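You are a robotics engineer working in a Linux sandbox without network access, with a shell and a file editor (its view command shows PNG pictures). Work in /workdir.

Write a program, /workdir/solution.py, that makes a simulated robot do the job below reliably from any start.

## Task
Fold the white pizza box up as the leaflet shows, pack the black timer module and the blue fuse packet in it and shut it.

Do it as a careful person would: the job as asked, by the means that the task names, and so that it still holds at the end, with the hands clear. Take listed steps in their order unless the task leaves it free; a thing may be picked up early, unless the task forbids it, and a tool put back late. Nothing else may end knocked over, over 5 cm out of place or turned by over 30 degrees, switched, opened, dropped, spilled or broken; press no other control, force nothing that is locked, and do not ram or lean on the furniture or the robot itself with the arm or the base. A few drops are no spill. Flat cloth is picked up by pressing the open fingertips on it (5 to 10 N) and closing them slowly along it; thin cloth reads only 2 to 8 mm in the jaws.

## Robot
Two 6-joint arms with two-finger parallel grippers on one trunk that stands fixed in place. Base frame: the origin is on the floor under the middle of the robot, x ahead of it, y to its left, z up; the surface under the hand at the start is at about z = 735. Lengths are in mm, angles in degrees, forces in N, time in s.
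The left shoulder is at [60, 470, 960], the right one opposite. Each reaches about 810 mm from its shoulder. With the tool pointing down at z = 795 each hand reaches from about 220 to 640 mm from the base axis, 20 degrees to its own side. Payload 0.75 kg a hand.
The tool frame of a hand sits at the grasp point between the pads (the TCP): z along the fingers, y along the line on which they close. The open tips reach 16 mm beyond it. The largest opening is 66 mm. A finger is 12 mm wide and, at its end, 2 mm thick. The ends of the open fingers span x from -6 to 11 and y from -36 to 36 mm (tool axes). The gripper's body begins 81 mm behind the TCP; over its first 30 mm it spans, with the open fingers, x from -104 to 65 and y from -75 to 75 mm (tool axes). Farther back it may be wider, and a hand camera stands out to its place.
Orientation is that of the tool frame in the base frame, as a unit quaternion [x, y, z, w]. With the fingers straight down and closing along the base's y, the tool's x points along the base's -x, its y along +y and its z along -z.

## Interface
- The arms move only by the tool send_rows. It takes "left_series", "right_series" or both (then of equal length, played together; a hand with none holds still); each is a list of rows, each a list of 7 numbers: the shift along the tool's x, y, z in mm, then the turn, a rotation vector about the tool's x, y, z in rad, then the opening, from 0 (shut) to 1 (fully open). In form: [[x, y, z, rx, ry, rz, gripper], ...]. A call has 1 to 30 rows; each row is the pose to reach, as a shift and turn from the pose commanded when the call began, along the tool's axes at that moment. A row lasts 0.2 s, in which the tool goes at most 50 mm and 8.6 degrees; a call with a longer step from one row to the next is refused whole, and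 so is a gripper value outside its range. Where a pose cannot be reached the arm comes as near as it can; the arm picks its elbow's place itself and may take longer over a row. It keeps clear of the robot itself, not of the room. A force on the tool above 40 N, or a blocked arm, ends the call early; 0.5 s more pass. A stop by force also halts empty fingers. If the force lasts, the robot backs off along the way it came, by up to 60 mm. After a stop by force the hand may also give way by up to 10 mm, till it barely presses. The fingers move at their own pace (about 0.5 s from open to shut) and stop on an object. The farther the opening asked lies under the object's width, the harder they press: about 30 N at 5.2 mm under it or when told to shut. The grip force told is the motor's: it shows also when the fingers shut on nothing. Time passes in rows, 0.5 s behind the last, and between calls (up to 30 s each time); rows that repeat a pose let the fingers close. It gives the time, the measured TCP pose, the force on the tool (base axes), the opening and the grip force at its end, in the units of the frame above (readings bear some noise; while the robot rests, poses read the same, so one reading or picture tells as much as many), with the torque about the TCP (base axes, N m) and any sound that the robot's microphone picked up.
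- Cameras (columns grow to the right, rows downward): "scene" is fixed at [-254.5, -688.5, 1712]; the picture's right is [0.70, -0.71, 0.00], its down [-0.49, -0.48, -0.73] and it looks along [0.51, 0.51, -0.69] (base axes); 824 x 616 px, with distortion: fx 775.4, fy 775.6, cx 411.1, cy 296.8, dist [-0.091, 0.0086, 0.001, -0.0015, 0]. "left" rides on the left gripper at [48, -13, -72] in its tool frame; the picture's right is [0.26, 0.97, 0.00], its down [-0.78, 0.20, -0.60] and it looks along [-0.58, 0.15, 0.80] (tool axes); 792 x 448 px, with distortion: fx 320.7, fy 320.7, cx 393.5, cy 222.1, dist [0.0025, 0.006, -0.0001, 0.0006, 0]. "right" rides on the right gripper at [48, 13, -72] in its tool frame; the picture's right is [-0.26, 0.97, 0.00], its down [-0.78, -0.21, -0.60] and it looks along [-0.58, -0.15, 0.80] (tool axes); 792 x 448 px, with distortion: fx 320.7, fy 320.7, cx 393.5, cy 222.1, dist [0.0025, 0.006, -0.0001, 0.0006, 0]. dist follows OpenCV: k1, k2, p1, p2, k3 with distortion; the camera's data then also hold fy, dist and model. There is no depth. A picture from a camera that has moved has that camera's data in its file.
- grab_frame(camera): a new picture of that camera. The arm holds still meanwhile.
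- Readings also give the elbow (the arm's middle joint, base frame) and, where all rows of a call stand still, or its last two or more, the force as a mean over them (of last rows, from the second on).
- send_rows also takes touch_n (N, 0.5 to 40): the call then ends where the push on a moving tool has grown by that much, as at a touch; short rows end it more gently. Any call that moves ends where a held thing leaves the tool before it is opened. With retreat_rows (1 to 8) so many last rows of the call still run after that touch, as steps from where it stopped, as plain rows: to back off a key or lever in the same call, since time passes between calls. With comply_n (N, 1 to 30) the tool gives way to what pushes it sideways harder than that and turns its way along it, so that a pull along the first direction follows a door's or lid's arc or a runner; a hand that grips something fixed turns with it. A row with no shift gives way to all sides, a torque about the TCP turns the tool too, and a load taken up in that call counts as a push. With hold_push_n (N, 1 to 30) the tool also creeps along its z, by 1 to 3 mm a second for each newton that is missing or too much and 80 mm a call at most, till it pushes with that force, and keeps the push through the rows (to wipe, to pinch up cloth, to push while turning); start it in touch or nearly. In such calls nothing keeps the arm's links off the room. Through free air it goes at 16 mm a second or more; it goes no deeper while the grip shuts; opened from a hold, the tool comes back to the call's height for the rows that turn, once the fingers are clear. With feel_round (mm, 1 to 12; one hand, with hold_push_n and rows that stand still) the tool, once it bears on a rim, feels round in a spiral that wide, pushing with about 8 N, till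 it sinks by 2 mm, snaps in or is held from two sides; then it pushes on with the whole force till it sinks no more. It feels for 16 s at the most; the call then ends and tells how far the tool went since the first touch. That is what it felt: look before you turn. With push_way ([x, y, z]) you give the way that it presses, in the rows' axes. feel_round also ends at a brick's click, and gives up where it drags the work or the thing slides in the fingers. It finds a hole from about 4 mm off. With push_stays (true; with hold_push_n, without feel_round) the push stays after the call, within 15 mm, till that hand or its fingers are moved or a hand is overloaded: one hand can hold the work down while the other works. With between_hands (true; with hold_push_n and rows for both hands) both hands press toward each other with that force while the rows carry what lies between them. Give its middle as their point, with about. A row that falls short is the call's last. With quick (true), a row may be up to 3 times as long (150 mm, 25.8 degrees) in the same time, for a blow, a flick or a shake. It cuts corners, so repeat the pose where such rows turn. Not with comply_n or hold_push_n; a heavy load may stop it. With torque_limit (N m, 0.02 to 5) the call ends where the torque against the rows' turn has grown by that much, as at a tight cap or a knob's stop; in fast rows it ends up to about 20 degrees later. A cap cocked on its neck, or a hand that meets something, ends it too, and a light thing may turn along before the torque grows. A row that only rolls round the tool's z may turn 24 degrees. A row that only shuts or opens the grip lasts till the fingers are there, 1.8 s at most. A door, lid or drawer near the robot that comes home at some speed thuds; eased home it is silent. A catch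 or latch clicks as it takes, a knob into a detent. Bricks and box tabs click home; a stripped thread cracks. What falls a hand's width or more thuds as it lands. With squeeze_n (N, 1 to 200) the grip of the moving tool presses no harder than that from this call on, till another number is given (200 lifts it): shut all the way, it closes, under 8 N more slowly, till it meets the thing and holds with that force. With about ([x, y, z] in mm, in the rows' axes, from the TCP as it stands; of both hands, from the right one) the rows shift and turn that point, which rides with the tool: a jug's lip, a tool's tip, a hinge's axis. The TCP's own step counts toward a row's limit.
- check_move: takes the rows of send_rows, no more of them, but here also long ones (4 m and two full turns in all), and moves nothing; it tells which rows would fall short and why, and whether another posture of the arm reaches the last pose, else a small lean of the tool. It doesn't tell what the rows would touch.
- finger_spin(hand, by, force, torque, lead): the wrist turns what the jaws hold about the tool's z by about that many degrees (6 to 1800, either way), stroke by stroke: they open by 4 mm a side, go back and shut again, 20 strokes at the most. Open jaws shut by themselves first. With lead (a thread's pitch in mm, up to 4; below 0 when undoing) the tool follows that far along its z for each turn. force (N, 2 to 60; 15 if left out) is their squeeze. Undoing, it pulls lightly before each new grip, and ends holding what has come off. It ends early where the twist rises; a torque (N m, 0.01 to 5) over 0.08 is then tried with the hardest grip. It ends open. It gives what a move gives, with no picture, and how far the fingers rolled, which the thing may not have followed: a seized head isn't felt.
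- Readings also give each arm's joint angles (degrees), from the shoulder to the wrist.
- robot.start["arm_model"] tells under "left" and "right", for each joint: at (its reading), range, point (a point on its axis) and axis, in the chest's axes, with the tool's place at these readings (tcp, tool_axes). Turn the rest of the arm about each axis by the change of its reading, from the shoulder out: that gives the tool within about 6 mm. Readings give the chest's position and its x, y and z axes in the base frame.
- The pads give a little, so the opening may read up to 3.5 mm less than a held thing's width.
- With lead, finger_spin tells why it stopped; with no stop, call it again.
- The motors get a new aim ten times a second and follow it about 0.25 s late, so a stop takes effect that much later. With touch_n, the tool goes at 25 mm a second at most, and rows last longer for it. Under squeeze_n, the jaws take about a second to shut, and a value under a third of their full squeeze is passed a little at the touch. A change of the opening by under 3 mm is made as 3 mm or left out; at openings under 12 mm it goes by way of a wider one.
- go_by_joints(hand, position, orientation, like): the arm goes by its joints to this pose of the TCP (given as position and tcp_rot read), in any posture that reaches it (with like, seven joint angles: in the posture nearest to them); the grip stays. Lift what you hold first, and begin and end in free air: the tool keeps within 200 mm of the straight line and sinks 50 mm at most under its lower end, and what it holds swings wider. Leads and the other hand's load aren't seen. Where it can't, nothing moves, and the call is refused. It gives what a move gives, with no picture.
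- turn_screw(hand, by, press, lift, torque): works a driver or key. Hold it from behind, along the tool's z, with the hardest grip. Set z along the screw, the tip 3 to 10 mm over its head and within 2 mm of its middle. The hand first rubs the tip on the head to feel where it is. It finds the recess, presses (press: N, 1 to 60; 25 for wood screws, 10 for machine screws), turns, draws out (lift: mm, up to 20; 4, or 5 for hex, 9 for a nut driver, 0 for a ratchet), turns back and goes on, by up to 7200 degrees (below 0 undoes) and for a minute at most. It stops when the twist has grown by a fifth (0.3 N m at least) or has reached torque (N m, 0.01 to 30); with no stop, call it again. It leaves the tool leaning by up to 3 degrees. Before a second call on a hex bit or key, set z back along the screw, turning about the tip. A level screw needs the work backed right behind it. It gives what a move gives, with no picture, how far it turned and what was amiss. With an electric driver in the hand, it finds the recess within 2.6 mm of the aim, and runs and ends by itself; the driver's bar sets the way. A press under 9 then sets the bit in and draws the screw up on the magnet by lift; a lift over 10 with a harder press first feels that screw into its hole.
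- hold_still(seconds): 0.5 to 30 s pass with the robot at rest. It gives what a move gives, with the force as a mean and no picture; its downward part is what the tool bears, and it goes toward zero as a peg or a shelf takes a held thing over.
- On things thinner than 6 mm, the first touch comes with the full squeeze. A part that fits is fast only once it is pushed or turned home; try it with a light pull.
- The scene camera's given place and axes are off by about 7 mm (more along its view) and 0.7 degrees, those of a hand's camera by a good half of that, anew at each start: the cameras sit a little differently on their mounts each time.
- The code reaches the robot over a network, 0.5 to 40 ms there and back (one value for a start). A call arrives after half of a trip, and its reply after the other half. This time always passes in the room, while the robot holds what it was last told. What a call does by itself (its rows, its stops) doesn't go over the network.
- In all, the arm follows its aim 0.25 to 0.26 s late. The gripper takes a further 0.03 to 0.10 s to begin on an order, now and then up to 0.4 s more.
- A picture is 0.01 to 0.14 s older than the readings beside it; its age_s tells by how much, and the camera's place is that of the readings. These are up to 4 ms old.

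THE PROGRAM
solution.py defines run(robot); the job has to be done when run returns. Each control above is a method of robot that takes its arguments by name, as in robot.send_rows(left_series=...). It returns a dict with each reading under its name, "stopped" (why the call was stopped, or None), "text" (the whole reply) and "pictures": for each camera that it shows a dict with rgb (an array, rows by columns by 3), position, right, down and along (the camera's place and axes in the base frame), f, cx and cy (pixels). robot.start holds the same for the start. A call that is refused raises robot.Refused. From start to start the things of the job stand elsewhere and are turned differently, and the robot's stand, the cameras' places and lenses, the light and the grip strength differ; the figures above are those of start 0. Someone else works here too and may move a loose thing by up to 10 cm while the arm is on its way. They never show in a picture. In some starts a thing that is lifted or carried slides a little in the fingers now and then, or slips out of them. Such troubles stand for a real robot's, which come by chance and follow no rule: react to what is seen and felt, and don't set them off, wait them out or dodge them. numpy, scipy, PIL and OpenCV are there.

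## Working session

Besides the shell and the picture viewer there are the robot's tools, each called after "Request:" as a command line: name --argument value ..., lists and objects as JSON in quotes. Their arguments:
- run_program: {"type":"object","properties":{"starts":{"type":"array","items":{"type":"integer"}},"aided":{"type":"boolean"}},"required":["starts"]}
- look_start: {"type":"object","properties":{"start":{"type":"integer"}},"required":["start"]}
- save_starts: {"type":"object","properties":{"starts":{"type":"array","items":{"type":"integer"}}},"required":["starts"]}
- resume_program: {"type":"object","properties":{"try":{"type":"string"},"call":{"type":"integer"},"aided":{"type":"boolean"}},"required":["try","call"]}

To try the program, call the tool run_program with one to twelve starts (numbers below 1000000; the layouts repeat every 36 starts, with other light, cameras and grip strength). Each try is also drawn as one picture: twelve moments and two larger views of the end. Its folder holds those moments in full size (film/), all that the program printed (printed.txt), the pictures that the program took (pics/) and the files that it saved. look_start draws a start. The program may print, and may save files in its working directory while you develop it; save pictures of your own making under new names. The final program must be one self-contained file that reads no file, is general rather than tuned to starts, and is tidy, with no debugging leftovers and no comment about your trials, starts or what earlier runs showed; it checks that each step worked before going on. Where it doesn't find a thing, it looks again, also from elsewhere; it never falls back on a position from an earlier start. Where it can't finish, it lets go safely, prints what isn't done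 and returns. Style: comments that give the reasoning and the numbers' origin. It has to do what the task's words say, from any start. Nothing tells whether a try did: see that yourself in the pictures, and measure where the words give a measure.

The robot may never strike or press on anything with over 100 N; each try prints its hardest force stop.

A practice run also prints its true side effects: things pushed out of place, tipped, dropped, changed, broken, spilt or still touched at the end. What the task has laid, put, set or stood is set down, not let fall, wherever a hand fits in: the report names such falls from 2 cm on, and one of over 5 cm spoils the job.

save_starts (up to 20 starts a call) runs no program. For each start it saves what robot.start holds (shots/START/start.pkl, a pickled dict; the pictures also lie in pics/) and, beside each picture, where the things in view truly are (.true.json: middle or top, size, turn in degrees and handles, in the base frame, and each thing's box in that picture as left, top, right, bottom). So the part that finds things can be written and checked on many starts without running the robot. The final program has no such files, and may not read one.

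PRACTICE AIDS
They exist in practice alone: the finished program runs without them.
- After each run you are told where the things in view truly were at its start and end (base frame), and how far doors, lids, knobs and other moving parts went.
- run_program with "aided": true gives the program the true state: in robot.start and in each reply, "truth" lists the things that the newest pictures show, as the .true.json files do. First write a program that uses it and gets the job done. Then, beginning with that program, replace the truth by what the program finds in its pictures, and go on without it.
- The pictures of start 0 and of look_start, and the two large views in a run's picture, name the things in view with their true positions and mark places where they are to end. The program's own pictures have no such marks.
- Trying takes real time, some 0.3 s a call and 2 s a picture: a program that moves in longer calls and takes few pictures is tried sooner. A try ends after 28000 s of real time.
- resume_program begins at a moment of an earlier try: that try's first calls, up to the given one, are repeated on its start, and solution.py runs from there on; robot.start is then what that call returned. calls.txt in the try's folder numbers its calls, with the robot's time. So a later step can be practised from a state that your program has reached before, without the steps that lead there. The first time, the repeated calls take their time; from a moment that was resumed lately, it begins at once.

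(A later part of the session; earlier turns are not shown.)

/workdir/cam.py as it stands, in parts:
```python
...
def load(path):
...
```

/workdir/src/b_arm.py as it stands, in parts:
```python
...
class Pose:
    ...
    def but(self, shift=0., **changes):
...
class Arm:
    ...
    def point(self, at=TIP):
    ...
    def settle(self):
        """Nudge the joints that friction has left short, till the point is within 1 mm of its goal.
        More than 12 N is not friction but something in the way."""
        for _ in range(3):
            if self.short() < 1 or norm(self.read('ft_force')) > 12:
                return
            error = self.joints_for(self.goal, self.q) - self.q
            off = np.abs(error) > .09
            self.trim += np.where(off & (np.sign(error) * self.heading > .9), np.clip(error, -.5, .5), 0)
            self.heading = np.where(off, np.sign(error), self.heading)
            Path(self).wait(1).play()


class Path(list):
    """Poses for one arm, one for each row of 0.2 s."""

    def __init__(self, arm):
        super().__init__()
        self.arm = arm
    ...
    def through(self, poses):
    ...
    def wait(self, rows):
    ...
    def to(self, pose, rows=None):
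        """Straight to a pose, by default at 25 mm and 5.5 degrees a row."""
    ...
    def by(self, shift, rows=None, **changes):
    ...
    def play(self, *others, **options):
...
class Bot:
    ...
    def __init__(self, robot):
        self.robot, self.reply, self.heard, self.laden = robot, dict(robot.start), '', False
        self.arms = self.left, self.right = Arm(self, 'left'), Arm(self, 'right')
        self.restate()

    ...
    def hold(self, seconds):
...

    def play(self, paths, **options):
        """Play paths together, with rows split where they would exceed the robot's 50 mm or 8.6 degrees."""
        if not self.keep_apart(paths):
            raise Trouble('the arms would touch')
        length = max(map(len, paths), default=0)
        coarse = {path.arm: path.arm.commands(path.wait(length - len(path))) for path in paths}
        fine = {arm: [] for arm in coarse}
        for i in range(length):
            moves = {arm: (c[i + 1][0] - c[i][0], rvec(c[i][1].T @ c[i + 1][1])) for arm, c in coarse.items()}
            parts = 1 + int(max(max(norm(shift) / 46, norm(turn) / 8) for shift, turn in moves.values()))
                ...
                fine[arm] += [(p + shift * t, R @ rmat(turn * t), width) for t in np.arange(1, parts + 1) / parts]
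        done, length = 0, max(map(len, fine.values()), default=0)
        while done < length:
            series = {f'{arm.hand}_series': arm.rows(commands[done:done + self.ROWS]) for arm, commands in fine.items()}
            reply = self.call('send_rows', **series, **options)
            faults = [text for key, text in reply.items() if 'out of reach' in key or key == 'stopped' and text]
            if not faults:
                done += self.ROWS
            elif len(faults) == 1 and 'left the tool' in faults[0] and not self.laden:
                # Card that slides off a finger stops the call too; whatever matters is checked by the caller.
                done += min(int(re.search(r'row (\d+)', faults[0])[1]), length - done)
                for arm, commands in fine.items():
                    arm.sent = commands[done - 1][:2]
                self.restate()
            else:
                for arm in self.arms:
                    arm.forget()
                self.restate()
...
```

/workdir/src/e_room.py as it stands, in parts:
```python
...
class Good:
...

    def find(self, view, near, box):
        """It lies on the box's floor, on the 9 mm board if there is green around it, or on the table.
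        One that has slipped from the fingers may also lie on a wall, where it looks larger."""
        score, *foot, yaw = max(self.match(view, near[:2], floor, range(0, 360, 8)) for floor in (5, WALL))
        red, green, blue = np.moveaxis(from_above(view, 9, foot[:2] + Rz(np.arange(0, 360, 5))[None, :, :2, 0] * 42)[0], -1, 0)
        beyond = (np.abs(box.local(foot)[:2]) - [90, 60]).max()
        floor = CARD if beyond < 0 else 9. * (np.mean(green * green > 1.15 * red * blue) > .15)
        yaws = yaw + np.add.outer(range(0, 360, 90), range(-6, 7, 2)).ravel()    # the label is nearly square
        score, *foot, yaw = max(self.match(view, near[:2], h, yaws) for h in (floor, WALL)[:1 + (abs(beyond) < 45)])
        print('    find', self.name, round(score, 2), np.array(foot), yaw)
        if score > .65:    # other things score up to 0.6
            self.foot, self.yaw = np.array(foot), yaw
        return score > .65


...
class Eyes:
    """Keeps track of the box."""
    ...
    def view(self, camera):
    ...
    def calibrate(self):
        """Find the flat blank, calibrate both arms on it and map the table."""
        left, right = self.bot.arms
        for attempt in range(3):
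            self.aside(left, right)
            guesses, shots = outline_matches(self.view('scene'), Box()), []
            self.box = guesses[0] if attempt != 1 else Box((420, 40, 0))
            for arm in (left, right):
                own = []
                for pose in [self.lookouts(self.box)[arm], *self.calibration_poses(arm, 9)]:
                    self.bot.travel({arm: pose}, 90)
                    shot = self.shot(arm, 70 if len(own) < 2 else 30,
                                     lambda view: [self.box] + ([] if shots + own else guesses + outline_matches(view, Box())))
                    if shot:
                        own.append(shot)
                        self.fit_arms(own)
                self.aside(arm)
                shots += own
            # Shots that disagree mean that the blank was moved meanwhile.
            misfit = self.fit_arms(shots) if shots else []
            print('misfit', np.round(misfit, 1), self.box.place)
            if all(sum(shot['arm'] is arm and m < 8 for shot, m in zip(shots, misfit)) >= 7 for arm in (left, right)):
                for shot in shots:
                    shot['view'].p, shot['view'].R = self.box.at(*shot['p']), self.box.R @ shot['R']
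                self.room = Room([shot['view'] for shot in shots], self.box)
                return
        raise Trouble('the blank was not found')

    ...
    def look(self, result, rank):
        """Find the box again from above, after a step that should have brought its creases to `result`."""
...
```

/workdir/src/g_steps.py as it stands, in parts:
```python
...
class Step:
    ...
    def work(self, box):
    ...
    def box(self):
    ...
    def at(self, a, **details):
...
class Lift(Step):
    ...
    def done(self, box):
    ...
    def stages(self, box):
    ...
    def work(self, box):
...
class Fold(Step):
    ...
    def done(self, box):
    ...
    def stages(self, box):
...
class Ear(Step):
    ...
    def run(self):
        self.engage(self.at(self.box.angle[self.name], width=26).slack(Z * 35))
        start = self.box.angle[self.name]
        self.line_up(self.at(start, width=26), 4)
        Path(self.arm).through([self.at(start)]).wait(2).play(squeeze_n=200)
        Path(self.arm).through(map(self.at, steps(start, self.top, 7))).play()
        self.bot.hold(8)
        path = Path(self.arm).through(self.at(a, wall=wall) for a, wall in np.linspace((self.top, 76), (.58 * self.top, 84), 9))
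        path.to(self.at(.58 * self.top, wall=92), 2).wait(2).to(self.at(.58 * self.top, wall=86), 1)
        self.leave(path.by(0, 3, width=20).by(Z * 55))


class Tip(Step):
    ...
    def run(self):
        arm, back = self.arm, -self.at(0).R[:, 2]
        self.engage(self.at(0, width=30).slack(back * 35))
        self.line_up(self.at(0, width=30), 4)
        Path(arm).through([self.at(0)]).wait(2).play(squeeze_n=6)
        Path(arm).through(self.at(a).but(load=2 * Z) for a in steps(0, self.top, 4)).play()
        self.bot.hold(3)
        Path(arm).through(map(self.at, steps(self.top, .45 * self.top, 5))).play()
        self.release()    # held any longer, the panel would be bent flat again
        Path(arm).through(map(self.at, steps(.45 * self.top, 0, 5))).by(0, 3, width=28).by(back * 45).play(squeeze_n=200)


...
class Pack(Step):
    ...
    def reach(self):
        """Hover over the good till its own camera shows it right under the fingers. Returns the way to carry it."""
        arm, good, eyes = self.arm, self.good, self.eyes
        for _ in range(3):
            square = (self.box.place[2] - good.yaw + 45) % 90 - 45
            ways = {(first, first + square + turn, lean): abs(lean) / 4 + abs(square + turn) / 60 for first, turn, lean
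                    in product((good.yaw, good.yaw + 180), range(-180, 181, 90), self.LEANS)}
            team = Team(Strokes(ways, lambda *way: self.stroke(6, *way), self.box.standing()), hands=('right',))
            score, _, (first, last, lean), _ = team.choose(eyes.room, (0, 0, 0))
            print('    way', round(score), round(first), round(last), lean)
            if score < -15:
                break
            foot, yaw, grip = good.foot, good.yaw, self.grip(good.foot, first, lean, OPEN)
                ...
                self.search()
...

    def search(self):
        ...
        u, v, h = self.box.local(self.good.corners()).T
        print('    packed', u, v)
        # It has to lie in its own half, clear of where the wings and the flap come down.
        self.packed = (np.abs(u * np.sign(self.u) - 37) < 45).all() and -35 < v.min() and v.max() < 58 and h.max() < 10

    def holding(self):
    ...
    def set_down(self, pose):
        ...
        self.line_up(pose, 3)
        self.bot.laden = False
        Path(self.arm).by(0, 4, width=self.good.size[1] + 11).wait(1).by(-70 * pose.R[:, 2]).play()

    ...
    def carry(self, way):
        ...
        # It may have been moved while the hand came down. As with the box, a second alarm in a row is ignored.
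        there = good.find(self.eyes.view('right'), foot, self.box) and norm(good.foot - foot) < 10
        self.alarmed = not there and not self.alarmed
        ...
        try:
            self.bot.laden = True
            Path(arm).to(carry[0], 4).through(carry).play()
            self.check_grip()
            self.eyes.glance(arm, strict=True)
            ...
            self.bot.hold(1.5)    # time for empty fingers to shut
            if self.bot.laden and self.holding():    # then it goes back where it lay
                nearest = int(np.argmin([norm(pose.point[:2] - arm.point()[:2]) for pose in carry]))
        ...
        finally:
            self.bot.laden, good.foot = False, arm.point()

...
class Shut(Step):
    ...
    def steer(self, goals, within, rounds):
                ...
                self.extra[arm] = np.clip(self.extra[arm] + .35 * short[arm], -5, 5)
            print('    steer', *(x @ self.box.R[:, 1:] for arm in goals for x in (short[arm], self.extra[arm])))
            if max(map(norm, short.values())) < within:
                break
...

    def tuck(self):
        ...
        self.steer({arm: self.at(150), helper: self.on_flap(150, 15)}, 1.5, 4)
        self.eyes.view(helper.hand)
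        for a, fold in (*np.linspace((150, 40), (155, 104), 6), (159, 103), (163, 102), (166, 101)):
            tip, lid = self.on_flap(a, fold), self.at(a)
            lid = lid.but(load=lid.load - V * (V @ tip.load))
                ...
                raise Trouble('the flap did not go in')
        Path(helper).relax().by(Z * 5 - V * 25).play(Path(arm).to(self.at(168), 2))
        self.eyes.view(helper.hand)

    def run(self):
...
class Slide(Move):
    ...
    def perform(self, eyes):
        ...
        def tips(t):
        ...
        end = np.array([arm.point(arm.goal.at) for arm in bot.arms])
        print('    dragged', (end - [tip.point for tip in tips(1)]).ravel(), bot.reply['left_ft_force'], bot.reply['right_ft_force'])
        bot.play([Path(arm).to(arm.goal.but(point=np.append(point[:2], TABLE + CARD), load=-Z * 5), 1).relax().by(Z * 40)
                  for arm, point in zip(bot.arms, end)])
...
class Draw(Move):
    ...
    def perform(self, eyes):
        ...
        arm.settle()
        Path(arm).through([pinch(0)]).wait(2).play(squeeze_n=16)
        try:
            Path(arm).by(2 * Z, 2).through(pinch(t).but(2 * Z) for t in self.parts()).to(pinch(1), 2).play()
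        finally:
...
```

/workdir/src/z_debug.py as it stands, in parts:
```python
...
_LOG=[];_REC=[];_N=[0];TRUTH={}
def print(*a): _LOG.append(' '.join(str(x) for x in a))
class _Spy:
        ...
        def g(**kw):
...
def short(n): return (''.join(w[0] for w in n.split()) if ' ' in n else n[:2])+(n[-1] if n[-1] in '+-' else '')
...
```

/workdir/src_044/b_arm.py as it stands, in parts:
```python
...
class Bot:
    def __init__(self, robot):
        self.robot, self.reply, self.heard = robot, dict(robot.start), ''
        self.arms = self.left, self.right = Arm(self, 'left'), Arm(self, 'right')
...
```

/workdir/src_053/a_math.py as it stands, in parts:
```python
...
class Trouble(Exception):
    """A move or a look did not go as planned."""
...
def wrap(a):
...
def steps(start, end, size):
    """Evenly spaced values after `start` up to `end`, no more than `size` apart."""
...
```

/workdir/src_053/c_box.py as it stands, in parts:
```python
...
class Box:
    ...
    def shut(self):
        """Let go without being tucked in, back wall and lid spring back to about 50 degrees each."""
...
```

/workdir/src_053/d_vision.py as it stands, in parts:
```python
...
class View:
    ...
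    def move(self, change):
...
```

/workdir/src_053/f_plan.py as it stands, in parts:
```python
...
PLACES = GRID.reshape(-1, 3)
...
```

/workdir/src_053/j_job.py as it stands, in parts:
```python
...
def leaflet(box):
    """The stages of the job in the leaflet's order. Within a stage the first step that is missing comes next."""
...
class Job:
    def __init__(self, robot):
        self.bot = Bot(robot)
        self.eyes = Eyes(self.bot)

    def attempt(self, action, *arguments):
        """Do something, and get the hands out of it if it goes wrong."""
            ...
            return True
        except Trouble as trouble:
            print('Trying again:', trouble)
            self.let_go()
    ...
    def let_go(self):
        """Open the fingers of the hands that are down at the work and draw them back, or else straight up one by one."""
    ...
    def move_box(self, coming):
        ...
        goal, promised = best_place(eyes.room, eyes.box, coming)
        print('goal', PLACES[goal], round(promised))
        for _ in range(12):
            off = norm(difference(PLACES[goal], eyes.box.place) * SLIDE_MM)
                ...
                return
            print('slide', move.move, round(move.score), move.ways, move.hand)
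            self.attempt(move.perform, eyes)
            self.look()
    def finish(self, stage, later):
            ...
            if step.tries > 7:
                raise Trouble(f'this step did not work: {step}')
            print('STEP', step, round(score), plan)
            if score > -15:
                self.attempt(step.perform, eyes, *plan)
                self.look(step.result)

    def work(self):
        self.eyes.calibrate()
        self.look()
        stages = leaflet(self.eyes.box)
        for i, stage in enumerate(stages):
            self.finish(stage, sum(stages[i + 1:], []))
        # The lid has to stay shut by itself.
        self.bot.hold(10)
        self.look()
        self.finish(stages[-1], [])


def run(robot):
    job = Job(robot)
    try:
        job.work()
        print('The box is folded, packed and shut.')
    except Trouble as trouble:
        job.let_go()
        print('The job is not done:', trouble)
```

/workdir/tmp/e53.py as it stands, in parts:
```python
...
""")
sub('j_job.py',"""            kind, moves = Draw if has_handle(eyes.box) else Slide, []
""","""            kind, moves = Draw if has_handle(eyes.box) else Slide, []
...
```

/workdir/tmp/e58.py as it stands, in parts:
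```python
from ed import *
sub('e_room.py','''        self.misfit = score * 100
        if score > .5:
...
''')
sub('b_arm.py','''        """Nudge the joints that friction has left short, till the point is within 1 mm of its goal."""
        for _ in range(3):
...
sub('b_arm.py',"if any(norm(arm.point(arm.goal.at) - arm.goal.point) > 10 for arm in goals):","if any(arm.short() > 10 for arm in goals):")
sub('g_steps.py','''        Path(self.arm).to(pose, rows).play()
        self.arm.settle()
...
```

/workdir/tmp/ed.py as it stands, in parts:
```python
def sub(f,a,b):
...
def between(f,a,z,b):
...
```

```bash
cd /workdir; python3 - <<'E'
import pickle,glob,re,numpy as np
o=[]
for d in sorted(glob.glob('/workdir/runs/05[23]_*')):
    rec=pickle.load(open(d+'/rec.pkl','rb'))
    for i,(k,kw,r) in enumerate(rec):
        for h in('left','right'):
            s=kw.get(h+'_series')
            if kw.get('squeeze_n')==200 and s and len(s)==3 and s[-1][6]==0: o.append(r[h+'_grip_width'])
print(np.percentile(o,[0,2,10,50,90,100]),len(o))
E
cat > tmp/e59.py <<'E'
from ed import *
sub('b_arm.py',"self.robot, self.reply, self.heard, self.laden = robot, dict(robot.start), '', False","self.robot, self.reply, self.heard = robot, dict(robot.start), ''")
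sub('b_arm.py',"def play(self, paths, **options):\n        \"\"\"Play paths together","def play(self, paths, laden=False, **options):\n        \"\"\"Play paths together")
sub('b_arm.py',"and not self.laden:\n                # Card that slides off a finger stops the call too; whatever matters is checked by the caller.","and not laden:\n                # Card that slides off a finger stops the call too, which matters only to a laden hand.")
sub('b_arm.py','''            Path(self).wait(1).play()

''','''            Path(self).wait(1).play()

    def pinch(self, pose, squeeze):
        Path(self).through([pose]).wait(2).play(squeeze_n=squeeze)
        if self.width < .7:    # card reads 1.5 mm or more
            raise Trouble('there is no card between the fingers')

''')
sub('g_steps.py',"        Path(self.arm).through([self.at(start)]).wait(2).play(squeeze_n=200)\n","        self.arm.pinch(self.at(start), 200)\n")
sub('g_steps.py',"""        Path(arm).through([self.at(0)]).wait(2).play(squeeze_n=6)
        Path(arm).through(self.at(a).but(load=2 * Z) for a in steps(0, self.top, 4)).play()
""","""        arm.pinch(self.at(0), 6)    # so softly that the wall can pivot between the pads
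        Path(arm).through(self.at(a).but(load=2 * Z) for a in steps(0, self.top, 4)).play(laden=True)
""")
sub('g_steps.py',"        Path(arm).through([pinch(0)]).wait(2).play(squeeze_n=16)\n","        arm.pinch(pinch(0), 16)\n")
sub('g_steps.py',".to(pinch(1), 2).play()",".to(pinch(1), 2).play(laden=True)")
sub('g_steps.py',"        self.bot.laden = False\n        Path(self.arm).by(0, 4","        Path(self.arm).by(0, 4")
sub('g_steps.py',"""            self.bot.laden = True
            Path(arm).to(carry[0], 4).through(carry).play()
""","""            Path(arm).to(carry[0], 4).through(carry).play(laden=True)
""")
sub('g_steps.py',"if self.bot.laden and self.holding():","if self.holding():")
sub('g_steps.py',"self.bot.laden, good.foot = False, arm.point()","good.foot = arm.point()")
E
(cd tmp; python3 e59.py); grep -n laden src/*.py | cut -c1-150; : > exp.py; cat res.py; cat mk.sh
```

```text
[1.7 1.7 1.8 1.9 2.  2.1] 82
src/b_arm.py:353:    def play(self, paths, laden=False, **options):
src/b_arm.py:373:            elif len(faults) == 1 and 'left the tool' in faults[0] and not laden:
src/b_arm.py:374:                # Card that slides off a finger stops the call too, which matters only to a laden hand.
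src/g_steps.py:281:        Path(arm).through(self.at(a).but(load=2 * Z) for a in steps(0, self.top, 4)).play(laden=True)
src/g_steps.py:503:            Path(arm).to(carry[0], 4).through(carry).play(laden=True)
src/g_steps.py:703:            Path(arm).by(2 * Z, 2).through(pinch(t).but(2 * Z) for t in self.parts()).to(pinch(1), 2).play(laden=True)
#!/usr/bin/env python3
"""res.py RUN CALL [extra python]: build solution.py to resume RUN at a look."""
import sys,glob,pickle,zlib,base64,os
d=glob.glob(f'/workdir/runs/{sys.argv[1]}*')[0];s=pickle.load(open(d+'/state.pkl','rb'));n=int(sys.argv[2]);assert n in s['marks'],sorted(s['marks'])
s['marks']={n:s['marks'][n]};s.pop('truth',0);s.pop('glances',0)
open('/workdir/tmp/res.py','w').write(f"RESUME=({n},'{base64.b64encode(zlib.compress(pickle.dumps(s))).decode()}')\n"+'\n'.join(sys.argv[3:])+'\n')
os.system('/workdir/mk.sh tmp/res.py');print(os.path.basename(d))
#!/bin/bash
cd /workdir; cat src/[a-y]_*.py src/z_debug.py ${1:-exp.py} > solution.py; python3 -m py_compile solution.py
```

```bash
cd /workdir; sed -i 's/# so softly that the wall can pivot between the pads/# softly, so that the hand does not twist the wall/' src/g_steps.py; ./res.py 053_start57 576 "LAST=7"
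```

```text
053_start57
```

Request:
resume_program --try "053_start57" --call 576 --aided true

```text
start 57: the program ran to its end; ended at 1477 s after 71 calls; force stops 0; side effects: none; picture: runs/054_start57/film.png
truly, at the start (base frame, mm): white pizza box middle [441.0, 102.0, 736.0], turned 33.0 degrees; black timer module middle [383.0, -293.0, 752.0], turned 153.0 degrees; white pizza box inside top [440.0, 103.0, 738.0], turned 33.0 degrees; blue fuse packet middle [420.0, -222.0, 752.0], turned 153.0 degrees; white pizza box left back ear middle [301.0, 109.0, 736.0], turned to 0.0 degrees (shut 90.0, open 0.0); white pizza box left side middle [346.0, 39.0, 736.0], turned to 0.0 degrees (shut 90.0, open 0.0); white pizza box back wall middle [395.0, 171.0, 736.0], turned to -0.0 degrees (shut 90.0, open 0.0); white pizza box left lid wing middle [265.0, 182.0, 736.0], turned to 0.0 degrees (shut 90.0, open 0.0); white pizza box lid middle [353.0, 236.0, 736.0], turned to -0.0 degrees (shut 90.0, open 0.0); small goods board middle [404.0, -253.0, 739.0], turned 153.0 degrees; white pizza box left front ear middle [393.0, -32.0, 736.0], turned to -0.0 degrees (shut 90.0, open 0.0); white pizza box front wall middle [487.0, 32.0, 736.0], turned to -0.0 degrees (shut 90.0, open 0.0); white pizza box wall top middle [500.0, 11.0, 736.0], turned to -0.0 degrees (shut 90.0, open 0.0); white pizza box lid flap middle [312.0, 298.0, 736.0], turned to 0.0 degrees (shut 90.0, open 0.0); white pizza box right back ear middle [490.0, 232.0, 736.0], turned to 0.0 degrees (shut 90.0, open 0.0); white pizza box right side middle [536.0, 164.0, 736.0], turned to 0.0 degrees (shut 90.0, open 0.0)
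truly, at the end (base frame, mm): white pizza box middle [372.0, -39.0, 736.0], turned 0.0 degrees; black timer module middle [341.0, -32.0, 746.0], turned 180.0 degrees; white pizza box inside top [372.0, -37.0, 738.0], turned 0.0 degrees; blue fuse packet middle [410.0, -30.0, 746.0], turned 91.0 degrees; white pizza box lid flap middle [371.0, 123.0, 869.0], turned to 52.0 degrees (shut 90.0, open 0.0); white pizza box left lid wing middle [285.0, 79.0, 822.0], turned to 93.0 degrees (shut 90.0, open 0.0); white pizza box lid middle [371.0, 90.0, 809.0], turned to 6.1 degrees (shut 90.0, open 0.0); white pizza box wall top middle [372.0, -98.0, 780.0], turned to 80.6 degrees (shut 90.0, open 0.0); white pizza box right lid wing middle [455.0, 80.0, 821.0], turned to 101.7 degrees (shut 90.0, open 0.0); white pizza box inner wall middle [372.0, -94.0, 759.0], turned to 98.3 degrees (shut 90.0, open 0.0); white pizza box front wall middle [372.0, -101.0, 758.0], turned to 89.4 degrees (shut 90.0, open 0.0); white pizza box left front ear middle [308.0, -98.0, 757.0], turned to 89.6 degrees (shut 90.0, open 0.0); white pizza box left back ear middle [305.0, 19.0, 757.0], turned to 89.3 degrees (shut 90.0, open 0.0); white pizza box back wall middle [371.0, 38.0, 751.0], turned to 43.7 degrees (shut 90.0, open 0.0); white pizza box left side middle [281.0, -40.0, 758.0], turned to 91.2 degrees (shut 90.0, open 0.0); white pizza box right side middle [463.0, -39.0, 758.0], turned to 89.8 degrees (shut 90.0, open 0.0)
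truly, parts that move: white pizza box left back ear turns from 90 (shut) to 0 (open) degrees: 0 at the start, -8.2 to 152.7 on the way, 89.3 at the end; white pizza box left side turns from 90 (shut) to 0 (open) degrees: 0 at the start, 0 to 137.8 on the way, 91.2 at the end; white pizza box back wall turns from 90 (shut) to 0 (open) degrees: -0 at the start, -2.3 to 85.1 on the way, 43.7 at the end; white pizza box left lid wing turns from 90 (shut) to 0 (open) degrees: 0 at the start, 0 to 157.4 on the way, 93 at the end; white pizza box lid turns from 90 (shut) to 0 (open) degrees: -0 at the start, -0.2 to 17.4 on the way, 6.1 at the end; white pizza box left front ear turns from 90 (shut) to 0 (open) degrees: -0 at the start, -8.2 to 145.9 on the way, 89.6 at the end; white pizza box front wall turns from 90 (shut) to 0 (open) degrees: -0 at the start, -0.1 to 92 on the way, 89.4 at the end; white pizza box wall top turns from 90 (shut) to 0 (open) degrees: -0 at the start, -0 to 80.7 on the way, 80.6 at the end
```

```bash
cd /workdir; cut -c1-170 runs/054_start57/log.txt
```

```text
  look 581 fr=89 to=81 in=98 ba=44 li=6 fl=52 si-=91 fe-=90 be-=89 wi-=93 fe+=90 wi+=102 |[367.  -37.5   0.3] off [0.1 0.3 0.2]  303/341 0.3s 
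STEP pack timer module 13 ['right', (90, -15), []]
    find timer module 0.59 [375.1 -94.8 735. ] 184
    find timer module 0.89 [335.8 -29.2 738. ] 182
    packed [  1.2   2.3 -64.8 -63.7] [ 29.  -10.9  27.3 -12.7]
  look 589 fr=89 to=81 in=98 ba=44 li=6 fl=52 si-=91 fe-=90 be-=89 wi-=93 si+=90 fe+=90 be+=89 wi+=102 |[367.1 -37.4   0.4] off [-0.4 -0.4  0.1]  303/344 0.3s 
STEP pack fuse packet 5 ['right', (90, -15), []]
    find fuse packet 0.57 [ 412.3 -169.4  781. ] 502
    find fuse packet 0.82 [ 422.8 -130.   744. ] 326
    packed [25.1 44.3 66.3 85.6] [ -92.4  -64.4 -120.7  -92.7]
    way 4 326 270 15
    find fuse packet 0.89 [ 425.6 -129.5  744. ] 324
Trying again: the fuse packet lay against a wall
  look 602 fr=89 to=81 in=98 ba=44 li=6 fl=52 si-=91 fe-=90 be-=89 wi-=93 si+=90 fe+=90 be+=89 wi+=102 |[367.1 -37.4   0.4] off [ 0.1 -0.6  0.1] ba-3 li+3 289/339 0.3s 
STEP pack fuse packet 4 ['right', (270, 15), []]
    find fuse packet 0.89 [ 417.2 -142.   744. ] 506
    packed [79.3 60.  38.  18.8] [-104.5 -132.6  -76.2 -104.3]
    way 3 506 450 -15
    find fuse packet 0.7 [ 417.3 -138.4  735. ] 324
    find fuse packet 0.64 [ 419.5 -138.7  735. ] 324
Trying again: the fuse packet is no longer where it was
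  look 616 fr=89 to=81 in=98 ba=44 li=6 fl=52 si-=91 fe-=90 be-=89 wi-=93 si+=90 fe+=90 be+=89 wi+=102 |[367.1 -37.4   0.4] off [ 0.3 -0.   0.1]  300/340 2.0s 
STEP pack fuse packet 3 ['right', (270, 28), []]
    find fuse packet 0.87 [ 417.3 -142.   744. ] 326
    packed [18.9 38.1 60.1 79.3] [-104.8  -76.7 -133.  -105. ]
    way 3 506 450 -15
    find fuse packet 0.71 [ 417.4 -138.4  735. ] 324
    find fuse packet 0.73 [ 421.6 -141.2  744. ] 146
    short 626 5.4 [-1.4 -2.5 13.9]
    glance 629 right 44/50 [0.2 1.3 0.3] off [0.5 1.2 0.3] 
    find fuse packet 0.91 [406.7 -27.9 738. ] 450
    packed [55.9 21.9 56.5 22.5] [-17.4 -17.   32.6  33. ]
  look 641 fr=89 to=81 in=98 ba=44 li=6 fl=52 si-=91 fe-=90 be-=89 wi-=93 si+=90 fe+=90 be+=89 wi+=102 |[367.1 -37.4   0.4] off [-0.2 -0.1  0.1]  308/342 0.2s 
-- stage 7 done, robot 1464 s, real 1534 s
  look 645 fr=89 to=81 in=98 ba=44 li=6 fl=52 si-=91 fe-=90 be-=89 wi-=93 si+=90 fe+=90 be+=89 wi+=102 |[367.1 -37.4   0.4] off [-0.1 -0.7  0.1] ba-3 li+3 294/341 0.2s 
```

```bash
cd /workdir; sed -n 75,280p src/d_vision.py
```

```text
    def __init__(self, view, box, reach, panels=None):
        pick = np.arange(len(EDGE_PANEL)) if panels is None else np.flatnonzero(panels[EDGE_PANEL])
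        (R, t), panel, crease = box.frames(), EDGE_PANEL[pick], EDGE_CREASE[pick]
        middle = t[panel] + np.einsum('nij,nj->ni', R[panel], EDGE_POINT[pick])
        out, inner, eye = np.einsum('nij,nj->ni', R[panel], EDGE_OUT[pick]), R[panel, :, 2], unit(view.p - middle)
        facing, cut = (eye * inner).sum(1), (eye * out).sum(1)
        face = inner * np.sign(facing)[:, None]
        step = (face[:, 2] > .45) & (np.abs(facing) > .3)
        # Creases are rounded, so their outer edge lies short of the corner.
        points = middle + CARD / 2 * np.where(crease[:, None] >= 0, .7 * (face + out), face * step[:, None])
        ridge = (facing < -.55) & (face[:, 2] > .8) & (np.array([box.angle[name] for name in NAMES])[crease] > 60)
        other = np.arange(len(NAMES))[:, None] != panel
        ahead, beyond = (np.where(other, card_on_ray(view.p, points + out * d, R, t), np.nan) for d in (-1, 3.5))
        pixel, scale = view.project(points), view.picture['f'] / norm(view.p - points, axis=1)
        along = view.project(points + np.cross(inner, out)) - pixel
        good = view.sees(pixel) & (norm(along, axis=1) > .4 * scale) & ~(ahead < -3).any(0) & ~(beyond < -5).any(0)
        good &= np.where(crease >= 0, ridge, np.where(step, np.isnan(beyond).all(0) | (cut > .6), cut > .4))
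        self.view, self.panel, self.points = view, panel[good], points[good]
        self.pixel, along, step = pixel[good], along[good], step[good]
        across = unit(along[:, ::-1] * [1, -1])
        across *= np.sign(((view.project(self.points + out[good]) - self.pixel) * across).sum(1))[:, None]
        # Pixels that an edge moves across itself for each mm that its point moves along x, y and z.
        self.gain = np.column_stack([((view.project(self.points + d) - self.pixel) * across).sum(1) for d in (X, Y, Z)])
        self.across, self.offsets = across, np.arange(-reach, reach + .1, .5)
        line = self.pixel[:, None] + across[:, None] * self.offsets[:, None]
        half = np.where(step, 1.1, cut[good] * scale[good] * CARD / 2 + 1.3)[:, None, None] * across[:, None]

        def profile(image, rows, side):
            """Averaged over 6 mm of edge, about the pitch of the flutes that show in a cut."""
            return sum(sample(image, (line + side * half + along[:, None] * d)[rows]) for d in (-2.2, 0, 2.2)) / 3
        contrast = np.zeros(line.shape[:2])
        contrast[step] = profile(view.bright, step, -1) - profile(view.bright, step, 1)
        before, centre, after = (profile(view.blue, ~step, side) for side in (-1, 0, 1))
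        contrast[~step] = .7 * np.minimum(before, after) + .15 * (before + after) - centre
        self.answer = np.maximum(contrast, 0) / (np.abs(contrast) + .2) * view.sees(line)

    def peaks(self):
        """Strength and exact offset of the local maxima of the answers."""
        a, b, c = self.answer[:, :-2], self.answer[:, 1:-1], self.answer[:, 2:]
        strength = np.where((b > a) & (b >= c), np.maximum(b - .2, 0), 0)
        return strength, self.offsets[1:-1] + np.clip(.25 * (c - a) / np.maximum(2 * b - a - c, 1e-6), -.25, .25)

    def confirmed(self):
        """Which edges the picture shows within about a pixel of where they should be."""
        strength, offset = self.peaks()
        return ((strength > .12) & (np.abs(offset) < 1.3)).any(1)

    def by_box(self, box):
        """Pixels that each edge moves per mm or degree of x, y, yaw and each crease."""
        R, t = box.frames()
        axes, hinges = np.einsum('pij,pj->pi', R, AXIS), t + np.einsum('pij,pj->pi', R, CREASE)
        axes[0] = Z
        swing = np.radians(np.cross(axes[:, None], self.points - hinges[:, None]))
        return np.column_stack([self.gain[:, :2], ((swing * self.gain).sum(2) * CARRIES[:, self.panel]).T])

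    def by_camera(self):
        return -np.column_stack([self.gain, np.radians(np.cross(self.points - self.view.p, self.gain))])


def fit_edges(edges, slopes, prior, spread, widths):
    """The change of parameters that lays the edges on nearby peaks, looked for in narrowing windows,
    and its information matrix. `prior` and `spread` are what is expected of that change."""
    strength, offset = (np.vstack(part) for part in zip(*(e.peaks() for e in edges)))
    change, pull = np.zeros(len(prior)), np.diag(1 / np.square(spread))
    for width in np.repeat(widths, 3):
        weight = strength * np.exp(-.5 * ((offset - (slopes @ change)[:, None]) / width) ** 2)
        total = weight.sum(1) + 1e-9
        trust = slopes.T * total / (total + .1) / max(width, 1) ** 2
        information = trust @ slopes + pull
        change = np.linalg.solve(information, trust @ ((weight * offset).sum(1) / total) + pull @ prior)
    return change, information


def search_place(views, box, shift, turn, blur, panels=None):
    """The best place for the box on a grid of shifts and turns, forgiving `blur` pixels."""
    edges = [Edges(view, box, 1.2 * shift + 3 * turn, panels) for view in views]
    answer = maximum_filter1d(np.vstack([e.answer for e in edges]), int(4 * blur) + 1, axis=1)
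    slopes = np.vstack([e.by_box(box)[:, :3] for e in edges])
    shifts = np.arange(-(shift // (1.5 * blur)), shift // (1.5 * blur) + 1) * 1.5 * blur
    grid = np.array(list(product(shifts, shifts, np.linspace(-turn, turn, 2 * int(turn / blur * 1.5) + 1))))
    scores = np.zeros(len(grid))
    for slope, row in zip(slopes, answer):
        scores += np.interp(grid @ slope, edges[0].offsets, row, 0, 0)
    return box.but(place=box.place + grid[scores.argmax()])


def merit(views, box, panels=None, reach=1.):
    """Edges that are within `reach` pixels of where the box has them count for it, missing ones against it."""
    return sum(np.clip(Edges(view, box, reach, panels).answer.max(1) * 5 - 1.2, -1, 1).sum() for view in views)


def search_angles(views, box, name, choices, price=.03, reach=1.):
    """The box with each of several sets of angles, those first that the pictures show best.
    Each degree of change has its price in merit."""
    def score(angles):
        change = sum(abs(angle - box.angle[crease]) for crease, angle in angles.items())
        return merit(views, box.but(angles), CARRIES[NAMES.index(name)], reach) - price * change
    return [box.but(angles) for angles in sorted(choices, key=score, reverse=True)]


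def search_crease(views, box, name, price):
    angles = np.arange(-10, 93, 2) if name in ('front', 'back', 'lid') else np.arange(-12, 125, 3)
    return search_angles(views, box, name, [{name: a} for a in angles], price)[0]


def refine(views, box, spread, widths, place_spread=(20, 20, 10), sway=np.zeros((0, 6))):
    """Fit place and creases together. `spread` tells how far each crease may be from where it is,
    and the rows of `sway` how far the cameras may be shifted and turned."""
    box, spread = box.but(box.locked()), {**spread, **dict.fromkeys(box.locked(), .01)}
    expected = np.array([*box.place, *(box.angle[name] for name in NAMES[1:]), *[0] * len(sway)])
    state, spread = expected.copy(), [*place_spread, *(spread.get(name, 1.5) for name in NAMES[1:]), *[1] * len(sway)]
    for window in (widths, (1, .7)):
        edges = [Edges(view, box, 2 * widths[0] + 2) for view in views]
        slopes = np.vstack([np.hstack([e.by_box(box), e.by_camera() @ sway.T]) for e in edges])
        change = fit_edges(edges, slopes, expected - state, spread, window)[0]
        state += change
        box = Box(state[:3], zip(NAMES[1:], state[3:]))
        for view in views:
            view.move(change[len(NAMES) + 2:] @ sway)
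    return box


def refine_close(view, box, loose, fingertip):
    """The same for a close view. In a cramped posture the hand may be tipped by a degree about its fingertips."""
    tips = [[*np.radians(np.cross(axis, view.p - fingertip)), *axis] for axis in (.6 * X, .6 * Y)]
    return refine([view], box, dict.fromkeys(loose, 4), (9, 6, 4, 2.5), (2, 2, 1), np.array([[*Z, 0, 0, 0], *tips]))


def agreement(views, box):
    """For each panel, how many of its edge points the views confirm and how many they should."""
    edges = [Edges(view, box, 2) for view in views]
    panel, confirmed = np.concatenate([e.panel for e in edges]), np.concatenate([e.confirmed() for e in edges])
    return np.bincount(panel, confirmed, len(NAMES)), np.bincount(panel, minlength=len(NAMES))


def locate_camera(view, box, doubt):
    """Move a view's camera, which may be off by `doubt` mm at the box, till the box fits the picture.
    Returns the information matrix of its shift and turn."""
    found = search_place([view], box, doubt, doubt / 9, 1 + doubt / 20)
    view.p, view.R = box.origin + box.R @ found.R.T @ (view.p - found.origin), box.R @ found.R.T @ view.R
    for widths in ((3 + doubt / 12, 4, 3), (3, 2, 1.4), (1, .7)):
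        edges = Edges(view, box, 2 * widths[0] + 2)
        change, information = fit_edges([edges], edges.by_camera(), np.zeros(6), [30] * 3 + [5] * 3, widths)
        view.move(change)
    return information


def fit_front(views, box):
    """The front wall's three creases have to be looked for together: latched, or sprung back part way."""
    curls = ((0, 0), (30, 8), (54, 8), (54, 32), (54, 48), (42, 62))
    loose = [dict(zip(ROLLED, (front, *curl))) for curl in curls for front in range(0, 70, 2)]
    boxes = [box.but(ROLLED), *search_angles(views, box, 'front', loose, reach=1.5)[:4]]
    return max((refine(views, b, dict.fromkeys(ROLLED, 10), (3, 2)) for b in boxes), key=lambda b: merit(views, b))


def fit_lid(views, box):
    """Likewise the back wall and the lid, which show few edges of their own once the wings stand up."""
    loose = [{'back': back, 'lid': lid} for back in range(4, 53, 8) for lid in np.arange(-4, 70, 2.5)]
    boxes = [refine(views, b, {'back': 5, 'lid': 5}, (4, 3, 2)) for b in search_angles(views, box, 'back', loose, reach=2.5)[:5]]
    boxes = [box.but(SHUT), *(search_crease(views, b, 'flap', .1) for b in boxes)]
    return max((refine(views, b, dict.fromkeys(SHUT, 3), (3, 2)) for b in boxes), key=lambda b: merit(views, b))


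def fit_creases(views, box, names):
    """Look for these creases over their whole range, and for any other whose panel is not where it was."""
    for price in (.03, .4):
        if 'top' in names or 'front' in names and box.rolled:
            box, names = fit_front(views, box), set(names) - set(ROLLED)
        if 'back' in names and box.total('wing-', 'wing+') > 140:
            box, names = fit_lid(views, box), set(names) - set(SHUT)
        for name in sorted(set(names) - set(box.locked()), key=NAMES.index):
            box = search_crease(views, box, name, price)
        box = refine(views, box, {**dict.fromkeys(NAMES, 2.5), **dict.fromkeys(names, 6)}, (2.5, 1.6))
        confirmed, expected = agreement(views, box)
        names = {NAMES[j] for i in np.flatnonzero((expected >= 6) & (confirmed < .5 * expected)) for j in family(i)[:-1]}
        if not names:
            break
    return box


def track(views, box, result):
    """The box that the views show, given the last one and the angles that some creases should have now.

    The search spreads out from the last place, since the box may have slipped or been moved.
    """
    shifts = np.array(list(product(range(-110, 111, 55), range(-110, 111, 55), (0, -22, 22))))
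    shifts, found = shifts[np.argsort(norm(shifts * [1, 1, 2], axis=1))], []

    def share(candidate):
        confirmed, expected = (n.sum() for n in agreement(views, candidate))
        return confirmed / max(expected, 50)
    for group in (shifts[:1], shifts[1:19], shifts[19:]):
        guesses = [refine(views, search_place(views, box.but(angles, box.place + shift), 36, 13, 2.5), dict.fromkeys(result, 8), (4, 3, 2))
                   for shift in group for angles in ([result, {}] if result else [{}])]
        for guess in sorted(guesses, key=share, reverse=True)[:2]:
            found.append(fit_creases(views, guess, result))
        if max(map(share, found)) > .75:
            break
    best = max(found, key=lambda candidate: merit(views, candidate))
    # The shut box shows mostly thin edges, of which fewer are confirmed.
    return best.but(place=(*best.place[:2], wrap(best.place[2]))) if share(best) > (.5 if best.shut else .6) else None
```

```bash
cd /workdir; cat > tmp/e60.py <<'E'
from ed import *
sub('e_room.py',"    def find(self, view, near, box):\n        \"\"\"It lies on the box's floor, on the 9 mm board if there is green around it, or on the table.\n        One that has slipped from the fingers may also lie on a wall, where it looks larger.\"\"\"",
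"    def find(self, view, near, box, least=.65):\n        \"\"\"It lies on the box's floor, on the 9 mm board if there is green around it, or on the table.\n        One that has slipped from the fingers may also lie on a wall, where it looks larger.\n        The goods correlate to about 0.85, other things to 0.6 at the most.\"\"\"")
sub('e_room.py','''        print('    find', self.name, round(score, 2), np.array(foot), yaw)
        if score > .65:    # other things score up to 0.6
            self.foot, self.yaw = np.array(foot), yaw
        return score > .65
''','''        if score > least:
            self.foot, self.yaw = np.array(foot), wrap(yaw)
        return score > least
''')
sub('g_steps.py',"good.find(self.eyes.view('right'), foot, self.box) and","good.find(self.eyes.view('right'), foot, self.box, .5) and")
sub('e_room.py',"            print('misfit', np.round(misfit, 1), self.box.place)\n","")
sub('g_steps.py',"            print('    way', round(score), round(first), round(last), lean)\n","")
sub('g_steps.py',"        print('    packed', u, v)\n","")
sub('g_steps.py',"            print('    steer', *(x @ self.box.R[:, 1:] for arm in goals for x in (short[arm], self.extra[arm])))\n","")
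sub('g_steps.py',"        print('    dragged', (end - [tip.point for tip in tips(1)]).ravel(), bot.reply['left_ft_force'], bot.reply['right_ft_force'])\n","")
sub('g_steps.py',"1.5, 4)\n        self.eyes.view(helper.hand)\n","1.5, 4)\n")
sub('g_steps.py',"self.at(168), 2))\n        self.eyes.view(helper.hand)\n","self.at(168), 2))\n")
sub('j_job.py',"        print('goal', PLACES[goal], round(promised))\n","")
sub('j_job.py',"            print('slide', move.move, round(move.score), move.ways, move.hand)\n","")
sub('j_job.py',"            print('STEP', step, round(score), plan)\n            if score > -15:\n","            if score > -15:\n                print('Next:', step)\n")
sub('j_job.py',"        self.eyes = Eyes(self.bot)\n","        self.eyes = Eyes(self.bot)\n        self.stages = leaflet(self.eyes.box)\n")
sub('j_job.py',"        except Trouble as trouble:\n            print('Trying again:', trouble)","        except Exception as trouble:\n            print('That went wrong:', trouble)")
between('j_job.py',"    def work(self):",None,'''    def work(self):
        self.eyes.calibrate()
        self.look()
        self.stages = leaflet(self.eyes.box)
        while len(self.stages) > 1:
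            self.finish(self.stages[0], sum(self.stages[1:], []))
            del self.stages[0]
        self.finish(self.stages[0], [])
        # The lid has to stay shut by itself.
        self.bot.hold(10)
        self.look()
        self.finish(self.stages[0], [])

    def missing(self):
        return dict.fromkeys(str(step) for stage in self.stages for step in stage if not step.done(self.eyes.box))


def run(robot):
    job = Job(robot)
    try:
        job.work()
        print('The box is folded, packed and shut.')
    except Exception as trouble:
        job.let_go()
        print(f'Stopped, since {trouble}. Not done: {", ".join(job.missing()) or "the last check"}.')
''')
sub('j_job.py',"f'this step did not work: {step}'","f'the step \"{step}\" did not work'")
E
(cd tmp; python3 e60.py); cat >> src/z_debug.py <<'E'
def _wrap(cls,name,before=None,after=None):
    old=getattr(cls,name)
    def new(self,*a,**k):
        if before: before(self,*a)
        r=old(self,*a,**k)
        if after: after(self,r,*a)
        return r
    setattr(cls,name,new)
_wrap(Step,'perform',lambda s,e,*plan:print('STEP',s,round(s._score),list(plan)))
_wrap(Step,'plan',after=lambda s,r,*a:setattr(s,'_score',r[0]))
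for _c in(Slide,Draw): _wrap(_c,'perform',lambda m,e:print('slide',m.move,round(m.score),m.ways,m.hand))
_wrap(Good,'match',after=lambda g,r,*a:setattr(g,'_best',max(r[0],getattr(g,'_best',0))))
_wrap(Good,'find',lambda g,*a:setattr(g,'_best',0),lambda g,r,*a:print('    find',_N[0],g.name,r,round(g._best,2),g.foot,g.yaw))
_wrap(Eyes,'fit_arms',after=lambda e,r,shots:len(shots)>10 and print('misfit',np.round(r,1),e.box.place))
_wrap(Shut,'steer',after=lambda s,r,*a:print('    steer',round(r,1),*(x@s.box.R[:,1:] for x in s.extra.values())))
_bp=best_place
def best_place(*a):
    r=_bp(*a);print('goal',PLACES[r[0]],round(r[1]));return r
def attempt(self,action,*a):
    try: action(*a);return True
    except Exception as t:
        print('Trying again:',t if isinstance(t,Trouble) else 'BUG '+traceback.format_exc()[-600:]);self.let_go();return False
Job.attempt=attempt
def print(*a):
    if a[0]!='Next:': _LOG.append(' '.join(str(x) for x in a))
E
cat sum.py; python3 tmp/t34.py 052 | cut -c1-200; python3 tmp/t34.py 053 | cut -c1-200
```

```text
#!/usr/bin/env python3
"""sum.py RUN [starts]: one paragraph per try."""
import sys,glob,re
SH={'side':'si','front ear':'fe','back ear':'be','wing':'wi','flap':'fl','front':'fr','back':'ba','lid':'li'}
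for d in sorted(glob.glob(f'/workdir/runs/{sys.argv[1]}_*')):
    if sys.argv[2:] and d.split('start')[-1] not in sys.argv[2:]: continue
    out=[];cur=None;last=None
    try: L=open(d+'/log.txt').read().split('\n')
    except OSError: print(d,'no log');continue
    for l in L:
        if m:=re.match(r"STEP (\w+) (.*?) (-?\d+) \['(.)",l): cur=('step',m[1],m[2],m[3],m[4])
        elif m:=re.match(r'slide \[(.*?)\] (-?\d+) (.*)',l): cur=('move',[float(x) for x in m[1].split()],m[2],'S' if m[3].count('(')>3 else 'D')
        elif l.startswith('Trying'): out.append('!!'+re.sub(r'\(the readings.*|stopped in |the force on the tool passed its limit at |; the commanded.*','',l[14:])[:75]+'!!')
        elif 'heard' in l: out.append('<'+l.split('heard')[1].strip()+'>')
        elif l.startswith('    find') and float(l.split()[3])>10: out.append('nofind')
        elif l.startswith('  look') and '|' in l:
            A=dict(re.findall(r'(\S+)=(-?\d+)',l));p=[float(x) for x in l.split('|[')[1].split(']')[0].split()];n=l.split()[1]
            d3=[p[0]-last[0],p[1]-last[1],(p[2]-last[2]+180)%360-180] if last else [0,0,0];P='%.0f,%.0f,%.0f'%tuple(p)
            if cur is None: out.append(f'@{P}')
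            elif cur[0]=='move':
                e=[a-b for a,b in zip(d3,cur[1])];err=(e[0]**2+e[1]**2+(2.5*e[2])**2)**.5
                out.append(f'{cur[3]}>{P}'+(f'(miss {err:.0f}/{(cur[1][0]**2+cur[1][1]**2+(2.5*cur[1][2])**2)**.5:.0f})' if err>9 else ''))
            else:
                k=SH.get(cur[2].rstrip('+-'),'')+(cur[2][-1] if cur[2][-1] in '+-' else '');v=A.get(k,'0') if k else ''
                if cur[1]=='roll': v='/'.join(A.get(x,'0') for x in('fr','to','in'))
                if cur[1] in('raise','shut'): v='/'.join(A.get(x,'0') for x in('ba','li','fl','wi-','wi+'))
                if cur[1]=='tip' and k=='fr' or cur[1]=='fold' and k=='si+': v+='(s%s,%s)'%(A.get('si-',0),A.get('si+',0))
                mv=(d3[0]**2+d3[1]**2+(2.5*d3[2])**2)**.5
                out.append(f"{cur[1][:4] if cur[1]!='ear' else ''}{k}[{cur[3]}{cur[4]}]={v}"+(f'(moved {mv:.0f})' if mv>12 else '')+(f'#{n}' if cur[1] in('roll','raise','pack','shut') else ''))
            if 'BAD' in l or 'LOST' in l: out.append(f'{{#{n} '+re.sub(r' +',' ',l.split(' off ')[-1] if ' off ' in l else 'LOST')+'}')
            cur=None;last=p
        elif re.match(r'\S*(Trouble|Error|Enough)',l): out.append('END '+l[:100])
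        elif l.startswith('-- stage'): T=l[3:]
    print('==',d.split('_')[-1],' '.join(out),'|',locals().get('T',''))
052_start10 black timer  #442-443 [-2. -2.]; black timer  #443-444 [2. 3.] 
052_start11 blue fuse pa #429-430 [1. 3.]; blue fuse pa #430-431 [-3. -2.] 
052_start12 black timer  #533-534 [ 2. -1.]; blue fuse pa #557-558 [4. 2.] 
052_start13 black timer  #489-490 [-1. -2.]; black timer  #490-491 [2. 1.] 
052_start14 blue fuse pa #486-487 [0. 3.]; blue fuse pa #488-489 [2. 1.] 
/052_start2 black timer  #528-529 [2. 3.]; black timer  #529-530 [ 1. -1.] 
052_start28  ['black timer module', 'blue fuse packet', 'small goods board', 'yellow towel', 'blue t-shirt', 'box leaflet']
/052_start3 black timer  #468-469 [2. 6.]; blue fuse pa #489-490 [ 1. -3.] 
/052_start7 black timer  #455-456 [2. 0.]; blue fuse pa #483-484 [1. 0.] 
/052_start8 black timer  #270-271 [-2.  9.]; blue fuse pa #270-271 [-2.  5.]; small goods  #270-279 [-2.  8.]; blue fuse pa #563-564 [3. 3.] 
053_start51 black timer  #565-566 [1. 1.]; blue fuse pa #590-591 [-3.  0.] 
053_start52 black timer  #484-485 [3. 1.] 
053_start54  ['black timer module', 'blue fuse packet', 'small goods board', 'yellow towel', 'blue t-shirt', 'insulating tape']
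053_start55 black timer  #550-551 [3. 0.]; blue fuse pa #579-580 [4. 0.] 
053_start56 black timer  #62-63 [-6. -2.]; blue fuse pa #62-63 [-3. -1.]; small goods  #62-63 [-4. -1.]; black timer  #70-71 [-3. -1.]; small goods  #70-71 [-3. -1.] 
053_start57 small goods  #593-603 [-2. -4.]; small goods  #614-615 [-1. -3.]; small goods  #621-622 [-1. -3.]; small goods  #641-642 [-1. -3.]; small goods  #661-662 [-1. -5.]; small goods  #700-701 [
053_start58 black timer  #394-395 [-2. -6.]; blue fuse pa #394-395 [ 1. -8.]; small goods  #394-397 [ 0. -8.]; black timer  #551-552 [-28. -12.]; black timer  #552-553 [6. 2.]; black timer  #556-557 [
053_start60 black timer  #503-504 [1. 3.]; blue fuse pa #529-530 [-2. -2.]; blue fuse pa #563-564 [2. 2.]; blue fuse pa #568-569 [ 2. -2.]; blue fuse pa #569-570 [2. 4.] 
053_start61 blue fuse pa #642-643 [-2. -6.]; small goods  #642-643 [-2. -7.]; blue fuse pa #643-644 [  0. -10.]; small goods  #643-648 [  3. -10.]; black timer  #650-651 [0. 5.]; black timer  #651-652
053_start62  ['black timer module', 'blue fuse packet', 'small goods board', 'yellow towel', 'blue t-shirt']
```

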